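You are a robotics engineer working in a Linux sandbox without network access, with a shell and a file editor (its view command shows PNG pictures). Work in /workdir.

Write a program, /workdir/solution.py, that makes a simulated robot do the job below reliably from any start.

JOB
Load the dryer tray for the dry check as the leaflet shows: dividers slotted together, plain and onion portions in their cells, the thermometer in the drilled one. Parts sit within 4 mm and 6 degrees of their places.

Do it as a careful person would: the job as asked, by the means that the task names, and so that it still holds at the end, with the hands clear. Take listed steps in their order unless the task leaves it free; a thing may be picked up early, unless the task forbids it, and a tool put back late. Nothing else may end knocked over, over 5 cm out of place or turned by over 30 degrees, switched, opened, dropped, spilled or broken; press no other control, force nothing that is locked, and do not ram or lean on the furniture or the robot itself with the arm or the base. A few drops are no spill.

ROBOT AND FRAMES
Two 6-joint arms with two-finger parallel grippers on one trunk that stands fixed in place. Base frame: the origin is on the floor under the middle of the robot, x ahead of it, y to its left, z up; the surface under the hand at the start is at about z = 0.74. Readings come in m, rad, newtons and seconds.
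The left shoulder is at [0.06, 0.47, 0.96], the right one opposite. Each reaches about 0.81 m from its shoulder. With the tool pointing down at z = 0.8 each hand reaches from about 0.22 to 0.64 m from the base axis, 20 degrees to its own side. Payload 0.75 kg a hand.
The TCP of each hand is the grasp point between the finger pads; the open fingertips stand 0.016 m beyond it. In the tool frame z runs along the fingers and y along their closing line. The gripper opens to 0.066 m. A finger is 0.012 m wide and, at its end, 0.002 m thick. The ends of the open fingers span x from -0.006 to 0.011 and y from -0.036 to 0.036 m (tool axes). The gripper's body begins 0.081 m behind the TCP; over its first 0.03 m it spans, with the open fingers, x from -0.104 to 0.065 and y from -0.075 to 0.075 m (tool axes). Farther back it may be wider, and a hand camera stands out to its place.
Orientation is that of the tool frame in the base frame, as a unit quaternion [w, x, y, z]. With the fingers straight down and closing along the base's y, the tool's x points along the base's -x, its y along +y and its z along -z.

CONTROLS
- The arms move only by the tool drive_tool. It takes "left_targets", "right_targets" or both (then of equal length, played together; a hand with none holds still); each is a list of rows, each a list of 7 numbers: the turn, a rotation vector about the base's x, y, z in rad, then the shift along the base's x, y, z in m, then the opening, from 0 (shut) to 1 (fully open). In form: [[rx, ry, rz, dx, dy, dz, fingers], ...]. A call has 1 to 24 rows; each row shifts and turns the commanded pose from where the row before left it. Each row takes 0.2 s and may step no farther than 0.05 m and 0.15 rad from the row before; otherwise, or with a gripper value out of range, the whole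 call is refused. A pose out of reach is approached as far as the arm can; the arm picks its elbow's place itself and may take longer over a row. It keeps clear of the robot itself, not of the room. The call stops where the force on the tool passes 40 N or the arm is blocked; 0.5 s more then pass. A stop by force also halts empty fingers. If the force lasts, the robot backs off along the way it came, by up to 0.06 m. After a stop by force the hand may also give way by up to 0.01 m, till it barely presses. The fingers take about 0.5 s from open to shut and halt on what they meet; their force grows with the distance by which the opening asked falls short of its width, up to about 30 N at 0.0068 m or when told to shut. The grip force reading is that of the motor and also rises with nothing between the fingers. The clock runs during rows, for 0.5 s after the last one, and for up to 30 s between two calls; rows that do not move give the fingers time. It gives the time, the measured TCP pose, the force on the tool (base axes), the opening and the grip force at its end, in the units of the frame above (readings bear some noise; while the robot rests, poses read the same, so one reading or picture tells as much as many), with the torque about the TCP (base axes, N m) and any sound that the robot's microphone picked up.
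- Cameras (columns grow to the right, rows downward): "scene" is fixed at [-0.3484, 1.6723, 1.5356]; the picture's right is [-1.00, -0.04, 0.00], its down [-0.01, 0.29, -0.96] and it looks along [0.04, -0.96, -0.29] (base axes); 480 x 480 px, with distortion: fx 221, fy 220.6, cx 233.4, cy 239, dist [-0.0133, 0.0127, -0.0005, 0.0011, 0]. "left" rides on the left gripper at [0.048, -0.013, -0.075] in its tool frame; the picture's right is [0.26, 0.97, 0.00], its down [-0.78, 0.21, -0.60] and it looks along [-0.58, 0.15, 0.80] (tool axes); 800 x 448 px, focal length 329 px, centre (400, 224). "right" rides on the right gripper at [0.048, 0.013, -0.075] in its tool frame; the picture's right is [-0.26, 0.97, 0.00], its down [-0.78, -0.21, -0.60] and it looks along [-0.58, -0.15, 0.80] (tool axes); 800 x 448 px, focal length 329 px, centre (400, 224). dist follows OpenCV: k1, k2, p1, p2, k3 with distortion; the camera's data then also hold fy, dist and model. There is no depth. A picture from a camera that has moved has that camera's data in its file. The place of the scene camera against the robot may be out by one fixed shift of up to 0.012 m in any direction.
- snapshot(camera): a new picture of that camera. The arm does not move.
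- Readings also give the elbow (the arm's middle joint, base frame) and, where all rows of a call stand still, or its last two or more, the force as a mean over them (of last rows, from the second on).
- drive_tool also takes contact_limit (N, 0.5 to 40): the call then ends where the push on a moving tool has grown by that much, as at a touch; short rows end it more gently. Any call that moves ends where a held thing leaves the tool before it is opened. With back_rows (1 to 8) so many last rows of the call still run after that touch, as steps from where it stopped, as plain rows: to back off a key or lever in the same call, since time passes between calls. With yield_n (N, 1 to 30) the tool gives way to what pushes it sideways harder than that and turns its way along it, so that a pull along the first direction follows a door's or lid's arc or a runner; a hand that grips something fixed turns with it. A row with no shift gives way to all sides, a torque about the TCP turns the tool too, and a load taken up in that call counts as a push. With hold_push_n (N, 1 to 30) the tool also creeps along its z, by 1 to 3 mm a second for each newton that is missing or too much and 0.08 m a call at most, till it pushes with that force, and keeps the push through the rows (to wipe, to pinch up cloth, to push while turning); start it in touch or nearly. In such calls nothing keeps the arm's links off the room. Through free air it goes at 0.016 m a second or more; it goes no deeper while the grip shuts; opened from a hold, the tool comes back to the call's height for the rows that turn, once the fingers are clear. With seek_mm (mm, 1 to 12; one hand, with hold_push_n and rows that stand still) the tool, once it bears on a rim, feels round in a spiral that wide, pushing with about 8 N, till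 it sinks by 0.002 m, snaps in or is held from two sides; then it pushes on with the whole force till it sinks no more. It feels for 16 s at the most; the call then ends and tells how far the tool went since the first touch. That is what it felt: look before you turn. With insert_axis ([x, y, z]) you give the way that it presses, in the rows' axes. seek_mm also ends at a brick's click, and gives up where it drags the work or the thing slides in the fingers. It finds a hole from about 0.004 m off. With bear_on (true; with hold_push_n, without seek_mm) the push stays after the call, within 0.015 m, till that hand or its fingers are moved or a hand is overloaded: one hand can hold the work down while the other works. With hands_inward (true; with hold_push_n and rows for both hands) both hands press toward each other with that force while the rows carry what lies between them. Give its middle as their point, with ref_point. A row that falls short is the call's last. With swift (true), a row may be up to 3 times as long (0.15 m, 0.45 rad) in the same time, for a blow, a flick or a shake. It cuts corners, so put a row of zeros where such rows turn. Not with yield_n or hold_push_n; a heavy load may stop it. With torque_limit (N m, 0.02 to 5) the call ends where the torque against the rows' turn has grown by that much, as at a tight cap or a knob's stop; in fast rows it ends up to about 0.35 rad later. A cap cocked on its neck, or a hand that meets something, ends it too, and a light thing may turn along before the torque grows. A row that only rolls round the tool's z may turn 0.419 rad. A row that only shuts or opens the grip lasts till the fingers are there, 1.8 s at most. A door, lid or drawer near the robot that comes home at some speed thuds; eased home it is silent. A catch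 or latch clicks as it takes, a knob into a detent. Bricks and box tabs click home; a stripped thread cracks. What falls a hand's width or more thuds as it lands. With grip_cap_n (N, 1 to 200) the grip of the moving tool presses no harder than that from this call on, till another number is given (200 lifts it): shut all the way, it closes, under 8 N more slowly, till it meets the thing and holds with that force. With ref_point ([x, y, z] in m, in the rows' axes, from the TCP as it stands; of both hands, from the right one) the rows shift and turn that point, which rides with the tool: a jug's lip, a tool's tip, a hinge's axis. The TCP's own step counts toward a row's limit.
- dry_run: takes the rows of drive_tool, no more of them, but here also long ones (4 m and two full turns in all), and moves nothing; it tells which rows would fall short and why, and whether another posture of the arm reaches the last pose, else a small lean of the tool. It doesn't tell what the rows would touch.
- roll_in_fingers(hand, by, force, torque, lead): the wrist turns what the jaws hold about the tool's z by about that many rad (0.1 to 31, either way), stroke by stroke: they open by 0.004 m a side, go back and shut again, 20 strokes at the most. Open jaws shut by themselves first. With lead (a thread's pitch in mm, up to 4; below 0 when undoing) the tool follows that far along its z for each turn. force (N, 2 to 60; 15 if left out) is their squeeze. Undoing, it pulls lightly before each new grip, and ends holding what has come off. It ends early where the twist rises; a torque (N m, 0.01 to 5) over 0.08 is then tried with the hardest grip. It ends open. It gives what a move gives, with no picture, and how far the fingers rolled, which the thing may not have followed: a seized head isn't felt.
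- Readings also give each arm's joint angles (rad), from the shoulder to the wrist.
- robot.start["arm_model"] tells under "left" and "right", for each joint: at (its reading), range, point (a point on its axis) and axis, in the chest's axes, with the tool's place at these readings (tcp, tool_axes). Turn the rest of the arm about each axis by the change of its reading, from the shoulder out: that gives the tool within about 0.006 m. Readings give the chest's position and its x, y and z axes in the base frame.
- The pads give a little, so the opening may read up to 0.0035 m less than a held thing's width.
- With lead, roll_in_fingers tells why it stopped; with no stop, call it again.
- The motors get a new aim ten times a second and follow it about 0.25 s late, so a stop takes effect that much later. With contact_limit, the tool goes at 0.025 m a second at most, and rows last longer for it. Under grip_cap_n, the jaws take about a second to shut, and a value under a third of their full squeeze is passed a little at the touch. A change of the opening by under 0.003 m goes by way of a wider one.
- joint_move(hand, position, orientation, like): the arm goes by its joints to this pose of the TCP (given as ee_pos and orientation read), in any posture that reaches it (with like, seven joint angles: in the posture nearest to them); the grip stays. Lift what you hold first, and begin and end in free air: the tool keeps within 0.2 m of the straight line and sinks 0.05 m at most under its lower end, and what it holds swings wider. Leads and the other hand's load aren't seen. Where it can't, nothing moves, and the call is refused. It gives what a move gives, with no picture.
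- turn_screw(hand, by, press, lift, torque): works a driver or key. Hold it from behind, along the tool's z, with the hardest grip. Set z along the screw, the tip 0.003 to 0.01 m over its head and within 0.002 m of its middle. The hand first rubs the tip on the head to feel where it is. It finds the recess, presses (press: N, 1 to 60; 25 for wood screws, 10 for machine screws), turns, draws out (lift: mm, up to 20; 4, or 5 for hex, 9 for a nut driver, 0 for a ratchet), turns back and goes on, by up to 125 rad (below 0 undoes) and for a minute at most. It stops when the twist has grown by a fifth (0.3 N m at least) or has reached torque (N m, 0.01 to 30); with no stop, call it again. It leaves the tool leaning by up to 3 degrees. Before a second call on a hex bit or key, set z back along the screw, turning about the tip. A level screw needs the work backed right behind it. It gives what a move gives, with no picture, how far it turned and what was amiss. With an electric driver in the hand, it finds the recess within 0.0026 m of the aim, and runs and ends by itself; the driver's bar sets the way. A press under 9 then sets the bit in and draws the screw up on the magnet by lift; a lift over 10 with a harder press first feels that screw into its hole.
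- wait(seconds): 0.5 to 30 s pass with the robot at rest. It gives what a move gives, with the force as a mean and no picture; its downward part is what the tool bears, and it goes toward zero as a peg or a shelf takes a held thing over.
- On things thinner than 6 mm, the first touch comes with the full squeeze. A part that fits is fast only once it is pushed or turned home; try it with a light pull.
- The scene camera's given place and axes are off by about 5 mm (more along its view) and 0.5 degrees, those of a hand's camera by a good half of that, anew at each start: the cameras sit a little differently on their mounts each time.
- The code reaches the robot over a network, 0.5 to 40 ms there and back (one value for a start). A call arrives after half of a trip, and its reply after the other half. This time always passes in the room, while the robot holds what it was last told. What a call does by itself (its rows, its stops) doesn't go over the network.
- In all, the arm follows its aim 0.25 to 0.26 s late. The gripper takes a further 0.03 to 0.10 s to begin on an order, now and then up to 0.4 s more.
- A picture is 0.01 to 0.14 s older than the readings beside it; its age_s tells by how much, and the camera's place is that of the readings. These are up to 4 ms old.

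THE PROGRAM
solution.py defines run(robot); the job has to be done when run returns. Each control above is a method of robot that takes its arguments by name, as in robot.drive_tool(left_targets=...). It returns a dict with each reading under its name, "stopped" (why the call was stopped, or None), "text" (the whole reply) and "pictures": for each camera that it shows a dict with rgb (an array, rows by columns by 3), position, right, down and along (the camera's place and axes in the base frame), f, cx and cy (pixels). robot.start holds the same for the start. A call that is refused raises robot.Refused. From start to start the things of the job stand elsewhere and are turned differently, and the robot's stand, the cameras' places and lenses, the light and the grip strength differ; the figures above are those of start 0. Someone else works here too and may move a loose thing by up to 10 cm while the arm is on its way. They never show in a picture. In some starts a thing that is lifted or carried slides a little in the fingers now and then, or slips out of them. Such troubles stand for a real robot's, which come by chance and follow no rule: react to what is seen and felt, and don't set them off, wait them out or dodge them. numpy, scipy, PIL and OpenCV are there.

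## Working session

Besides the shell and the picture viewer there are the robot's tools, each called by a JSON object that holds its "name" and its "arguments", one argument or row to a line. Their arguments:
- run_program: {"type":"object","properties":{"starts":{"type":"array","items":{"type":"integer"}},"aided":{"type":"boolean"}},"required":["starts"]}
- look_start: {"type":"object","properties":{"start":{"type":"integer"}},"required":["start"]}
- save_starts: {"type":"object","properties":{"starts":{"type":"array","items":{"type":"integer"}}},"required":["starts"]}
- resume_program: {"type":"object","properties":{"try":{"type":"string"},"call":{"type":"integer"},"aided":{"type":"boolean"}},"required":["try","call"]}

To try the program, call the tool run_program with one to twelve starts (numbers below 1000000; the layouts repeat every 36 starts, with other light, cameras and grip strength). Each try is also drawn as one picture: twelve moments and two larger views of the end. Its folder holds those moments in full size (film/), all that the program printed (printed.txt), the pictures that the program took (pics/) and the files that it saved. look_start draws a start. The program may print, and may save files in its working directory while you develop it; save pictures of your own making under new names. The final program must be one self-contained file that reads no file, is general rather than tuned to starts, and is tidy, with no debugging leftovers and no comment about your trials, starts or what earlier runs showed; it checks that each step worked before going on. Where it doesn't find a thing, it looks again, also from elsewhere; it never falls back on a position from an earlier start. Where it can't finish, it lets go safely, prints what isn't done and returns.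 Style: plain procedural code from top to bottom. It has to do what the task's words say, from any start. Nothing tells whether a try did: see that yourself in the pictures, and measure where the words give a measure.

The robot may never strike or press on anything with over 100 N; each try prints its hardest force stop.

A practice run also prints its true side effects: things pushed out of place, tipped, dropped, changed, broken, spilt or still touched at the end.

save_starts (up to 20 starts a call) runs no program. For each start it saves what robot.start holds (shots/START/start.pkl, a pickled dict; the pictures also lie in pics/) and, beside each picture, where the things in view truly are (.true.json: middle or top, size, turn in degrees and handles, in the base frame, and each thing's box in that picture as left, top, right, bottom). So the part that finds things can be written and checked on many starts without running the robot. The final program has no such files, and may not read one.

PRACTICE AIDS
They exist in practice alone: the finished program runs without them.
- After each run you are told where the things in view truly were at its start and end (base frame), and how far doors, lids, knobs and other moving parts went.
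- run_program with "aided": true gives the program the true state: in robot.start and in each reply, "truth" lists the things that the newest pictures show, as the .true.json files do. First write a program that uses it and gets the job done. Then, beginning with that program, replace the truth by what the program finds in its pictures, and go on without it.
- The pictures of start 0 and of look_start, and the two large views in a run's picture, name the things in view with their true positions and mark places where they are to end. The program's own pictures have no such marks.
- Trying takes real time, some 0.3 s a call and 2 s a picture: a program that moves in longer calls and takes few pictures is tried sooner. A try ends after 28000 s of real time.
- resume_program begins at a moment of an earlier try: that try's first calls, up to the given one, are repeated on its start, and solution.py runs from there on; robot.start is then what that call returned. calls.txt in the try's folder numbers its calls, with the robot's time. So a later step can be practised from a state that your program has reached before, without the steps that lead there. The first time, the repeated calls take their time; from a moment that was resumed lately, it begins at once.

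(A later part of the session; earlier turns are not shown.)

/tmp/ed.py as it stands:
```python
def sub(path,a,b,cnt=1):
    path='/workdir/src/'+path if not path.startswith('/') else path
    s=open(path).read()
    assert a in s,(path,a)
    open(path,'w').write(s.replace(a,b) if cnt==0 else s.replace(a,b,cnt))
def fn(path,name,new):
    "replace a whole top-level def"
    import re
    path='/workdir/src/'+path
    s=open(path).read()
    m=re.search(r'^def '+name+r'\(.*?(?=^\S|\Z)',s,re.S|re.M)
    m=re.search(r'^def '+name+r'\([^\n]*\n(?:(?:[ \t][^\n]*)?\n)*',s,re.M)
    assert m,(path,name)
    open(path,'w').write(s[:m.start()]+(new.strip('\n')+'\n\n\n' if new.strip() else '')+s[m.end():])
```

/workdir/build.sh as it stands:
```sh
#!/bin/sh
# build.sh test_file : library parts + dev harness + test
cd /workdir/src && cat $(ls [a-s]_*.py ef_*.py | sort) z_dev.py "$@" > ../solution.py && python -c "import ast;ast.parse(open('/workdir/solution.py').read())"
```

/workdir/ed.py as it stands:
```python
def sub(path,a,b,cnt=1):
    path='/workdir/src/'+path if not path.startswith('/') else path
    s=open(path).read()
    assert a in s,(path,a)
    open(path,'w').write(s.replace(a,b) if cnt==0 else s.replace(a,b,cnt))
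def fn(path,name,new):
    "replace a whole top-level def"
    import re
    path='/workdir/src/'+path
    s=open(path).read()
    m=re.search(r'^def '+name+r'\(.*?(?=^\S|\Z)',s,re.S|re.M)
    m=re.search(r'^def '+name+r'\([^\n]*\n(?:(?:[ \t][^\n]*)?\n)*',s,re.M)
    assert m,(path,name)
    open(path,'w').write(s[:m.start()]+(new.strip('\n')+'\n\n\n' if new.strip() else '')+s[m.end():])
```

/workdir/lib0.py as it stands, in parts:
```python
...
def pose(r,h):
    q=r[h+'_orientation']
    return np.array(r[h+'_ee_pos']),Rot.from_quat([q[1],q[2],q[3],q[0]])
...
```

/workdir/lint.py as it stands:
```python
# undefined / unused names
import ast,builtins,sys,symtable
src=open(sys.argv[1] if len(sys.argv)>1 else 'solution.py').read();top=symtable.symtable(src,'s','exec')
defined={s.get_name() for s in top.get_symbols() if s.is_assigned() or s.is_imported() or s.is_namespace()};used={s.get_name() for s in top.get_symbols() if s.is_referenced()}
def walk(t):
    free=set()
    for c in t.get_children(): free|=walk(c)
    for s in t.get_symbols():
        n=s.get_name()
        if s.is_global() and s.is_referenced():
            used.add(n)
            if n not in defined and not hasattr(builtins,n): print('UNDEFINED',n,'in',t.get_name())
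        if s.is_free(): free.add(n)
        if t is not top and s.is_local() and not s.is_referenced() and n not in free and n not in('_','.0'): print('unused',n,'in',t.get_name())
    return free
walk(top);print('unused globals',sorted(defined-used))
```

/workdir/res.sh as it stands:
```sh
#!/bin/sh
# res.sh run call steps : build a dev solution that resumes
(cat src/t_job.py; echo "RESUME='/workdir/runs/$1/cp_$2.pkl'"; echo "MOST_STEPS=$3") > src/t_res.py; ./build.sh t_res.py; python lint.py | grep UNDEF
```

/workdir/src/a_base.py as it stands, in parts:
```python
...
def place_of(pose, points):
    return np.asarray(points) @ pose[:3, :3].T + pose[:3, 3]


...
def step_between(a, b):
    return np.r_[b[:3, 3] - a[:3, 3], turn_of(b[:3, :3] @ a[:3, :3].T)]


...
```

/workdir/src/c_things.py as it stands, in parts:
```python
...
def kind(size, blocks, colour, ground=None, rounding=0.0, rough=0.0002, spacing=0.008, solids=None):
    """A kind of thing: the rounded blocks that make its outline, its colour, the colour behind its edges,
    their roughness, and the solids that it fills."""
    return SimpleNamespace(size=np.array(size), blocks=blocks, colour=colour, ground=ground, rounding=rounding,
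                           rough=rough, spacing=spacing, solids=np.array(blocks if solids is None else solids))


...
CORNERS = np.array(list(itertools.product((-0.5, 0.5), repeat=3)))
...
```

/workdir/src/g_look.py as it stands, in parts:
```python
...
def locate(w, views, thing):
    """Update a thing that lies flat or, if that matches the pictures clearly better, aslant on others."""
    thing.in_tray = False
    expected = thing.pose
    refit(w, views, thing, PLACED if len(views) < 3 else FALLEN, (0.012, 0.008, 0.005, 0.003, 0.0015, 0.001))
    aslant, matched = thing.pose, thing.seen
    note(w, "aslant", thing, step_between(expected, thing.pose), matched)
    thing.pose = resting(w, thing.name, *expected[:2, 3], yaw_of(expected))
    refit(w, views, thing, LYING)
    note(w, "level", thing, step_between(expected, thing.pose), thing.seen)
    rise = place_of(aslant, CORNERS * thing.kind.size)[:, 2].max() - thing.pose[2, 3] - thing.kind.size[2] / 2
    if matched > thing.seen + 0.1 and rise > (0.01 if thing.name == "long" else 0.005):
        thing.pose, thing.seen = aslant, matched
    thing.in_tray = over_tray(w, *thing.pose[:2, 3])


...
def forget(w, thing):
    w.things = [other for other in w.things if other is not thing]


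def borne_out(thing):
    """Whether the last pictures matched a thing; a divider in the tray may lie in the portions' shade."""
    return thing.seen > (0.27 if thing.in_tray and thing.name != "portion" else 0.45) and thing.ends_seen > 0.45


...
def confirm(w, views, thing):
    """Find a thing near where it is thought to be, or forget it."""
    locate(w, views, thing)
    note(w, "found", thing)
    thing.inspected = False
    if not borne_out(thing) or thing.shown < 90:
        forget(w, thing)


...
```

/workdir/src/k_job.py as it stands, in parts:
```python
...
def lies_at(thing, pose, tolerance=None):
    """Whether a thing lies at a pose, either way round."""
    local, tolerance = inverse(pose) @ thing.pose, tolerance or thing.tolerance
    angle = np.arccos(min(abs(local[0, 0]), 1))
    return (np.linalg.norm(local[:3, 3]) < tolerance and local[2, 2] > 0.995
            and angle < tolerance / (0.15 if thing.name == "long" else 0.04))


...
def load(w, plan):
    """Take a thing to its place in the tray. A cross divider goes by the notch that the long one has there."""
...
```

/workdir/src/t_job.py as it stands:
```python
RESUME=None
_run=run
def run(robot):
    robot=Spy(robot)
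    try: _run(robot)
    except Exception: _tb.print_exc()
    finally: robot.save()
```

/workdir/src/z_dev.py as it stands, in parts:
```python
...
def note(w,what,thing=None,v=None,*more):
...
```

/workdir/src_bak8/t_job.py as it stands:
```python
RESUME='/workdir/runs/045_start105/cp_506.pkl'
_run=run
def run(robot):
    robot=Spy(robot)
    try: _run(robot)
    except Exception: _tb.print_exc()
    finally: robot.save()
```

```bash
cd /workdir; grep -v checkpoint runs/048_start108/notes.txt | cut -c1-170 | head -100
```

```text
196 == plan cross left lean5 off17 yaw0 cost 10.3 from 412.2 65.0 756.0 gap -0.020 wanted 0.083
200 before tray 0.1 -0.5 -0.0 -0.0 -0.0 -0.1 seen 0.70/0.75 n160 | true 518 -31 758 y-90 t0 est-true 5.0 -0.2 0.6 y0.2
203 down tray 0.0 2.0 -0.6 
204 shut tray 0.3 2.2 -0.2 w 6.3 6.6
210 slid tray 2.2 0.3 -0.3 
216 slid to tray -1.4 -0.9 -0.0 -0.0 -0.0 -0.1 seen 0.71/0.70 n196 | true 543 -32 758 y-90 t0 est-true 4.1 -0.2 0.6 y0.1
216 == plan cross left lean10 off17 yaw0 cost 0.6 from 412.2 65.0 756.0 gap 0.004 wanted 0.107
220 before cross 0.9 -1.0 -0.0 -0.0 -0.0 0.7 seen 0.77/0.96 n184 | true -98 -135 -2 y0 t0 est-true 1.6 1.3 -0.6 y0.5
226 down cross 1.8 -0.4 -1.1 
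227 shut cross 0.1 -0.6 -0.9 w 2.1 66.3
233 held cross 3.2 0.7 -0.2 -0.1 0.7 0.1 seen 0.77/0.97 n165 | true -153 -3 30 y89 t2 est-true -3.5 -0.5 -1.0 y-0.1 1.00 1.04
235 entry cross 0.5 -0.8 -1.2 
236 lower cross -0.7 -0.3 -1.9 
243 aslant cross 1.3 -0.0 -5.3 3.3 2.6 -0.0  0.91
243 level cross -0.1 -0.6 -3.8 0.8 2.3 -0.1  0.89
243 placed cross 0.9 -0.9 -2.0 0.6 2.3 0.6 seen 0.89/0.93 n212 | true -146 1 1 y90 t0 est-true -2.7 -0.1 -0.7 y-0.3
279 aslant cross -2.6 9.4 8.0 -0.7 -0.2 0.5  0.78
279 level cross 3.3 -0.4 -0.1 -0.0 0.0 -0.1  0.15
279 found cross  seen 0.78/0.26 n502 | true 142 -4 9 y90 t0 est-true 0.8 -0.1 -0.4 y-0.5
279 aslant cross -3.9 4.8 8.1 -0.7 -0.2 -0.5  0.78
279 level cross 1.8 0.3 0.0 -0.0 0.0 2.0  0.16
279 found cross  seen 0.78/0.43 n514 | true 142 -4 9 y90 t0 est-true 0.8 0.1 -0.3 y-0.5
279 inspect tray-home -35.3 -1.4 -0.4 0.0 -0.0 0.1 0.78
   long 0.0 0.0 off 1.1 -2.8 3.1 y-1.2 0.63/0.78 BAD true 1.0 -1.0 0.5
   cross -49.2 0.0 off 1.8 -1.4 -0.2 y0.7 0.73/0.87 ok true 1.2 -1.0 0.5
   cross 49.2 0.0 off 0.9 -2.5 -0.3 y-0.8 0.75/0.89 ok true 0.8 -2.0 0.5
   cross -147.6 0.0 off 1.9 1.0 -0.0 y-0.3 0.85/0.94 ok true 1.6 1.0 0.5
310 aslant cross -4.6 5.1 9.1 0.5 -0.2 -0.4  0.78
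310 level cross -3.1 4.7 0.1 -0.0 0.0 -0.5  0.43
310 found cross  seen 0.78/0.42 n645 | true 142 -4 9 y90 t0 est-true 0.6 -0.5 0.7 y-0.5
341 aslant cross -5.8 -14.1 -0.4 1.7 -0.0 1.0  0.76
341 level cross -5.9 -14.4 -0.2 0.0 -0.0 1.0  0.75
341 found cross  seen 0.75/0.91 n225 | true -48 -1 1 y91 t0 est-true 0.6 -0.5 -0.5 y-0.2
341 == plan long left lean5 off190 yaw-89 right lean0 off-190 yaw-89 cost 0.3 from 545.3 -33.2 761.8 gap inf wanted 0.108
346 before long 0.6 0.2 0.0 -0.0 -0.0 -0.1 seen 0.49/0.47 n366 | true 1 -1 1 y-1 t0 est-true 0.6 -1.2 2.5 y-0.1
349 down long -0.5 1.9 -0.8 
350 shut long -0.8 1.6 0.3 w 1.6 1.9
355 held long 0.0 0.4 -0.0 0.0 0.0 0.1 seen 0.65/0.67 n46 | true -1 -2 26 y0 t1 est-true 0.4 0.1 2.1 y0.3
359 entry long 0.7 -0.5 1.9 
360 lower long -0.4 -0.4 -4.6 
366 aslant long 0.3 -0.1 2.8 0.4 1.2 0.2  0.74
366 level long 0.4 -1.1 0.5 -0.4 -0.1 0.0  0.71
366 placed long 0.0 -2.6 0.1 -0.0 0.0 -0.1 seen 0.71/0.95 n266 | true -1 1 1 y0 t0 est-true 3.6 -1.0 -0.4 y-0.1
366 TROUBLE no cross one is left 
376 aslant portion -0.7 0.1 2.4 1.6 0.1 0.1  0.97
376 level portion -0.3 -0.1 0.0 -0.0 -0.0 -0.1  0.98
376 found portion  seen 0.98/0.99 n261 drilled 0.87 0.09 q9 | true 457 100 0 y75 t10 est-true 3.0 0.5 -0.8 y-0.2
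380 before tray -0.3 -1.7 0.0 -0.0 0.0 0.3 seen 0.83/0.75 n99 | true 543 -32 758 y-90 t0 est-true 4.8 0.6 0.4 y0.2
385 down tray -0.7 0.3 -2.1 
386 shut tray -0.8 0.3 -1.8 w 6.3 6.8
392 slid tray 0.8 0.9 0.3 
398 slid to tray 0.6 -1.2 -0.0 -0.0 -0.0 0.4 seen 0.69/0.74 n117 | true 578 -33 758 y-90 t0 est-true 5.4 -0.1 0.9 y0.7
```

```bash
cd /workdir && python - <<'E'
import pickle,numpy as np
L=pickle.load(open('runs/048_start108/log.pkl','rb'))
last=None
for i,(n,kw,r) in enumerate(L[:90]):
    T=[(x['centre'],x['tilt']) for x in r.get('truth') or [] if 'cross' in x['name'] and x['centre'][1]<-0.15]
    print(i+196,n,list(kw)[:2],np.round(r.get('right_ee_pos',0),3),r.get('right_grip_width'),T if T!=last else '') if T and T!=last or 198<i+196<218 else 0
    if T: last=T
E
```

```text
196 start [] [ 0.523 -0.237  0.912] 0.0658 [([0.516, -0.174, 0.767], 0)]
199 snapshot ['camera'] 0 None 
200 snapshot ['camera'] 0 None 
201 drive_tool ['left_targets', 'right_targets'] [ 0.421 -0.233  0.796] 0.0199 
202 drive_tool ['left_targets', 'right_targets'] [ 0.422 -0.233  0.796] 0.0199 
203 drive_tool ['left_targets', 'right_targets'] [ 0.421 -0.236  0.775] 0.0199 
204 drive_tool ['left_targets', 'right_targets'] [ 0.421 -0.236  0.775] 0.0066 
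205 drive_tool ['left_targets', 'right_targets'] [ 0.443 -0.236  0.775] 0.0067 [([0.538, -0.174, 0.767], 0)]
206 drive_tool ['left_targets', 'right_targets'] [ 0.444 -0.236  0.775] 0.0067 [([0.539, -0.174, 0.767], 0)]
207 drive_tool ['left_targets', 'right_targets'] [ 0.445 -0.236  0.775] 0.0067 
208 drive_tool ['left_targets', 'right_targets'] [ 0.445 -0.236  0.775] 0.0067 
209 drive_tool ['left_targets', 'right_targets'] [ 0.445 -0.236  0.775] 0.0067 
210 drive_tool ['left_targets', 'right_targets'] [ 0.445 -0.236  0.775] 0.0067 
211 drive_tool ['left_targets', 'right_targets'] [ 0.445 -0.236  0.775] 0.0206 
212 drive_tool ['left_targets', 'right_targets'] [ 0.444 -0.241  0.798] 0.0206 
213 drive_tool ['left_targets', 'right_targets'] [ 0.445 -0.255  0.837] 0.0206 
214 drive_tool ['left_targets', 'right_targets'] [ 0.445 -0.255  0.838] 0.0663 
215 snapshot ['camera'] 0 None 
216 snapshot ['camera'] 0 None 
217 drive_tool ['right_targets'] [ 0.295 -0.514  0.948] 0.0663 
```

```bash
cd /workdir && PYTHONPATH=. python - <<'E'
from ed import *
sub('g_look.py','''    aslant, matched = thing.pose, thing.seen
    note(w, "aslant", thing, step_between(expected, thing.pose), matched)''','''    aslant = SimpleNamespace(**vars(thing))
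    note(w, "aslant", thing, step_between(expected, thing.pose), thing.seen)''')
sub('g_look.py','''    rise = place_of(aslant, CORNERS * thing.kind.size)[:, 2].max() - thing.pose[2, 3] - thing.kind.size[2] / 2
    if matched > thing.seen + 0.1 and rise > (0.01 if thing.name == "long" else 0.005):
        thing.pose, thing.seen = aslant, matched''','''    rise = place_of(aslant.pose, CORNERS * thing.kind.size)[:, 2].max() - thing.pose[2, 3] - thing.kind.size[2] / 2
    if aslant.seen > thing.seen + 0.1 and rise > (0.01 if thing.name == "long" else 0.005):
        vars(thing).update(vars(aslant))''')
sub('g_look.py','''    if not borne_out(thing) or thing.shown < 90:
        forget(w, thing)''','''    twins = sum(other.name == thing.name and lies_at(other, thing.pose, 0.007) for other in w.things)
    if not borne_out(thing) or thing.shown < 90 or twins > 1:
        forget(w, thing)''')
E
./res.sh 045_start108 196 7
```

```text
(no output)
```

{"name": "resume_program", "arguments": {
  "try": "045_start108",
  "call": 196,
  "aided": true
}}

```text
start 108: the program ran to its end; ended at 660 s after 229 calls; force stops 0; side effects: none; picture: runs/049_start108/film.png
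truly, at the start (base frame, m): dryer tray middle [0.579, -0.03, 0.758], turned -90.0 degrees; long divider middle [0.431, -0.03, 0.756], turned -90.0 degrees; cross divider middle [0.348, 0.085, 0.756], turned -90.0 degrees; cross divider middle [0.348, -0.145, 0.756], turned -90.0 degrees; cross divider middle [0.388, 0.085, 0.756], turned -90.0 degrees; cross divider middle [0.388, -0.145, 0.756], turned -90.0 degrees; plain beef portion middle [0.431, 0.34, 0.759], turned 91.0 degrees; plain beef portion middle [0.417, 0.454, 0.756], turned 38.0 degrees; plain beef portion middle [0.539, 0.327, 0.759], turned -87.0 degrees; plain beef portion middle [0.582, 0.453, 0.756], turned -125.0 degrees; onion beef portion middle [0.386, -0.345, 0.759], turned 3.0 degrees; onion beef portion middle [0.351, -0.501, 0.756], turned -161.0 degrees; onion beef portion middle [0.506, -0.345, 0.759], turned -5.0 degrees; onion beef portion middle [0.508, -0.525, 0.751], turned -159.0 degrees; onion beef portion middle [0.626, -0.345, 0.759], turned 3.0 degrees; drilled onion portion middle [0.643, -0.489, 0.758], turned -15.0 degrees
truly, at the end (base frame, m): dryer tray middle [0.578, -0.03, 0.758], turned -90.0 degrees; long divider middle [0.578, -0.033, 0.759], turned -90.0 degrees; cross divider middle [0.577, 0.016, 0.759], turned 1.0 degrees; cross divider middle [0.577, -0.181, 0.759], turned 0.0 degrees; cross divider middle [0.578, 0.115, 0.759], turned 0.0 degrees; cross divider middle [0.577, -0.082, 0.759], turned 179.0 degrees; plain beef portion middle [0.431, 0.34, 0.759], turned 91.0 degrees; plain beef portion middle [0.417, 0.454, 0.756], turned 38.0 degrees; plain beef portion middle [0.539, 0.327, 0.759], turned -87.0 degrees; plain beef portion middle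 [0.582, 0.453, 0.756], turned -125.0 degrees; onion beef portion middle [0.386, -0.345, 0.759], turned 3.0 degrees; onion beef portion middle [0.351, -0.501, 0.756], turned -161.0 degrees; onion beef portion middle [0.506, -0.345, 0.759], turned -5.0 degrees; onion beef portion middle [0.508, -0.525, 0.751], turned -159.0 degrees; onion beef portion middle [0.626, -0.345, 0.759], turned 3.0 degrees; drilled onion portion middle [0.643, -0.489, 0.758], turned -15.0 degrees
Trouble: the long does not go down into its place
Not done: 1 long divider(s) not in place; 1 cross divider(s) not in place; 4 plain portion(s) not in place; 5 onion portion(s) not in place; 1 drilled portion(s) not in place; the thermometer not seen standing in its hole.
calls 425 pictures 77 real s 435 cpu 20
```

```bash
cd /workdir; grep -v checkpoint runs/049_start108/notes.txt | cut -c1-170 | tail -n +15 | head -70
```

```text
245 aslant cross 1.0 0.9 -5.4 2.8 2.2 0.4  0.89
245 level cross -1.5 0.3 -3.9 0.4 2.0 0.3  0.90
245 placed cross 0.3 -1.4 -2.0 0.6 2.3 0.4 seen 0.90/0.90 n222 | true -145 -1 1 y90 t0 est-true -3.2 1.4 -0.7 y-0.5
281 aslant cross -5.2 9.8 8.1 -0.9 -0.2 0.6  0.77
281 level cross 0.5 -0.4 -0.0 -0.0 0.0 -0.2  0.21
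281 found cross  seen 0.77/0.91 n773 | true 143 -4 9 y90 t0 est-true 0.8 0.3 -0.2 y-0.3
281 inspect tray-home -34.9 -1.7 -0.4 0.0 -0.0 0.2 0.76
   long 0.0 0.0 off 2.2 -3.3 3.1 y-1.0 0.64/0.78 BAD true 2.0 -2.0 0.5
   cross 147.6 0.0 off -3.8 -3.7 8.3 y-0.3 0.77/0.91 BAD true -4.6 -4.0 8.5
   cross -49.2 0.0 off 1.7 -1.9 -0.3 y0.6 0.71/0.89 ok true 1.2 -2.0 0.5
   cross 49.2 0.0 off 1.8 -2.7 -0.3 y-2.7 0.73/0.93 BAD true 1.8 -2.0 0.5
   cross -147.6 0.0 off 2.6 0.1 -0.0 y-0.2 0.86/0.91 ok true 2.6 -1.0 0.5
281 == plan long left lean10 off190 yaw-89 right lean0 off-190 yaw-89 cost 0.3 from 544.9 -34.4 762.1 gap inf wanted 0.108
285 before long 1.1 0.1 0.0 0.0 0.0 0.1 seen 0.53/0.47 n343 | true 2 -2 1 y0 t0 est-true 0.4 -0.9 2.6 y-0.9
289 down long 0.6 1.3 -1.2 
290 shut long -0.8 -0.8 1.2 w 2.0 2.1
295 held long -0.2 0.2 -0.0 0.0 0.0 0.1 seen 0.58/0.83 n50 | true 0 -1 26 y1 t1 est-true 1.6 -1.4 3.1 y-0.8
299 entry long 0.1 0.2 1.7 
300 lower long -0.6 0.5 -5.3 
303 held long -0.2 -0.0 -0.0 0.0 -0.0 0.1 seen 0.67/0.83 n47 | true -1 1 29 y0 t0 est-true 3.5 0.1 2.3 y0.1
306 entry long -0.7 0.7 1.2 
307 lower long -0.4 1.3 -5.6 
310 held long -0.2 0.1 0.0 -0.0 -0.0 -0.0 seen 0.53/0.86 n50 | true -7 -1 29 y0 t1 est-true 10.1 -0.4 3.7 y0.0
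312 entry long -0.1 -0.4 2.8 
313 lower long -2.5 2.7 -5.6 
316 held long -0.1 0.1 0.0 -0.0 -0.0 -0.0 seen 0.69/0.86 n49 | true -7 1 30 y0 t1 est-true 9.5 0.7 3.4 y-0.1
319 entry long -0.3 0.5 1.8 
320 lower long -1.0 1.6 -17.0 
323 held long -0.1 0.1 0.0 -0.0 0.0 -0.0 seen 0.70/0.86 n49 | true -9 2 29 y0 t1 est-true 11.8 0.5 4.3 y-0.3
325 entry long -0.2 -0.8 -2.3 
326 lower long -4.2 1.0 -16.9 
330 TROUBLE the long does not go down into its place 
343 aslant long 3.4 0.5 -2.5 -0.1 -1.1 0.2  0.92
343 level long 3.1 -0.5 -2.7 0.3 1.4 0.4  0.89
343 found long  seen 0.89/0.97 n279 | true 2 -2 1 y-1 t0 est-true 1.2 0.5 -0.5 y0.2
343 == plan cross right lean0 off17 yaw0 cost 0.4 from 545.2 -175.7 767.3 gap inf wanted 0.108
346 before cross 0.0 -0.7 0.0 0.0 -0.0 0.1 seen 0.65/0.97 n189 | true 144 -3 9 y90 t0 est-true -0.5 -0.3 -0.2 y-0.1
348 down cross 0.5 1.7 2.2 
349 shut cross 0.7 1.4 2.6 w 65.8 2.4
355 held cross -0.2 -0.7 0.2 0.5 -0.1 -0.1 seen 0.88/0.97 n168 | true 152 -4 33 y89 t0 est-true -0.2 0.8 -0.3 y0.3 1.00 1.19
357 entry cross -0.3 -0.1 -1.1 
358 lower cross -0.9 0.3 -1.9 
365 aslant cross 0.8 -0.5 -2.8 -3.7 0.9 -0.0  0.91
365 level cross 0.8 -0.2 -2.0 -0.4 0.1 0.2  0.77
365 placed cross 0.5 -0.6 -0.0 0.0 0.0 0.5 seen 0.77/0.97 n226 | true 150 -2 1 y90 t0 est-true 0.9 -0.5 -0.6 y-0.2
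401 inspect tray-home -34.6 -1.6 -0.2 0.0 -0.0 0.2 0.77
   long 0.0 0.0 off 2.4 -1.0 -0.1 y-0.6 0.84/0.97 BAD true 2.0 -1.0 0.5
   cross 147.6 0.0 off 2.9 -2.0 -0.1 y-0.6 0.79/0.95 BAD true 2.4 -2.0 0.5
   cross -49.2 0.0 off 2.6 -0.8 -0.4 y0.7 0.66/0.94 ok true 2.2 -1.0 0.5
   cross 49.2 0.0 off 2.1 -2.1 -0.2 y-1.6 0.80/0.92 ok true 1.8 -2.0 0.5
   cross -147.6 0.0 off 2.7 0.2 0.1 y0.1 0.83/0.95 ok true 2.6 0.0 0.5
405 before tray -0.4 0.6 0.0 -0.0 0.0 0.1 seen 0.87/0.68 n102 | true 544 -32 758 y-90 t0 est-true 4.1 0.6 0.7 y0.2
408 down tray -0.6 1.6 -5.7 
409 down again tray -0.9 0.6 0.0 
410 shut tray -1.1 0.1 -0.2 w 6.7 6.4
416 slid tray 0.4 0.4 0.4 
422 slid to tray 0.4 -0.1 0.0 -0.0 0.0 0.2 seen 0.71/0.76 n124 | true 578 -30 758 y-90 t0 est-true 5.1 0.1 0.9 y0.3
```

```bash
cd /workdir && ./build.sh t_job.py && python lint.py | grep UNDEF; grep -n "^RESUME" solution.py
```

```text
2235:RESUME=None
```

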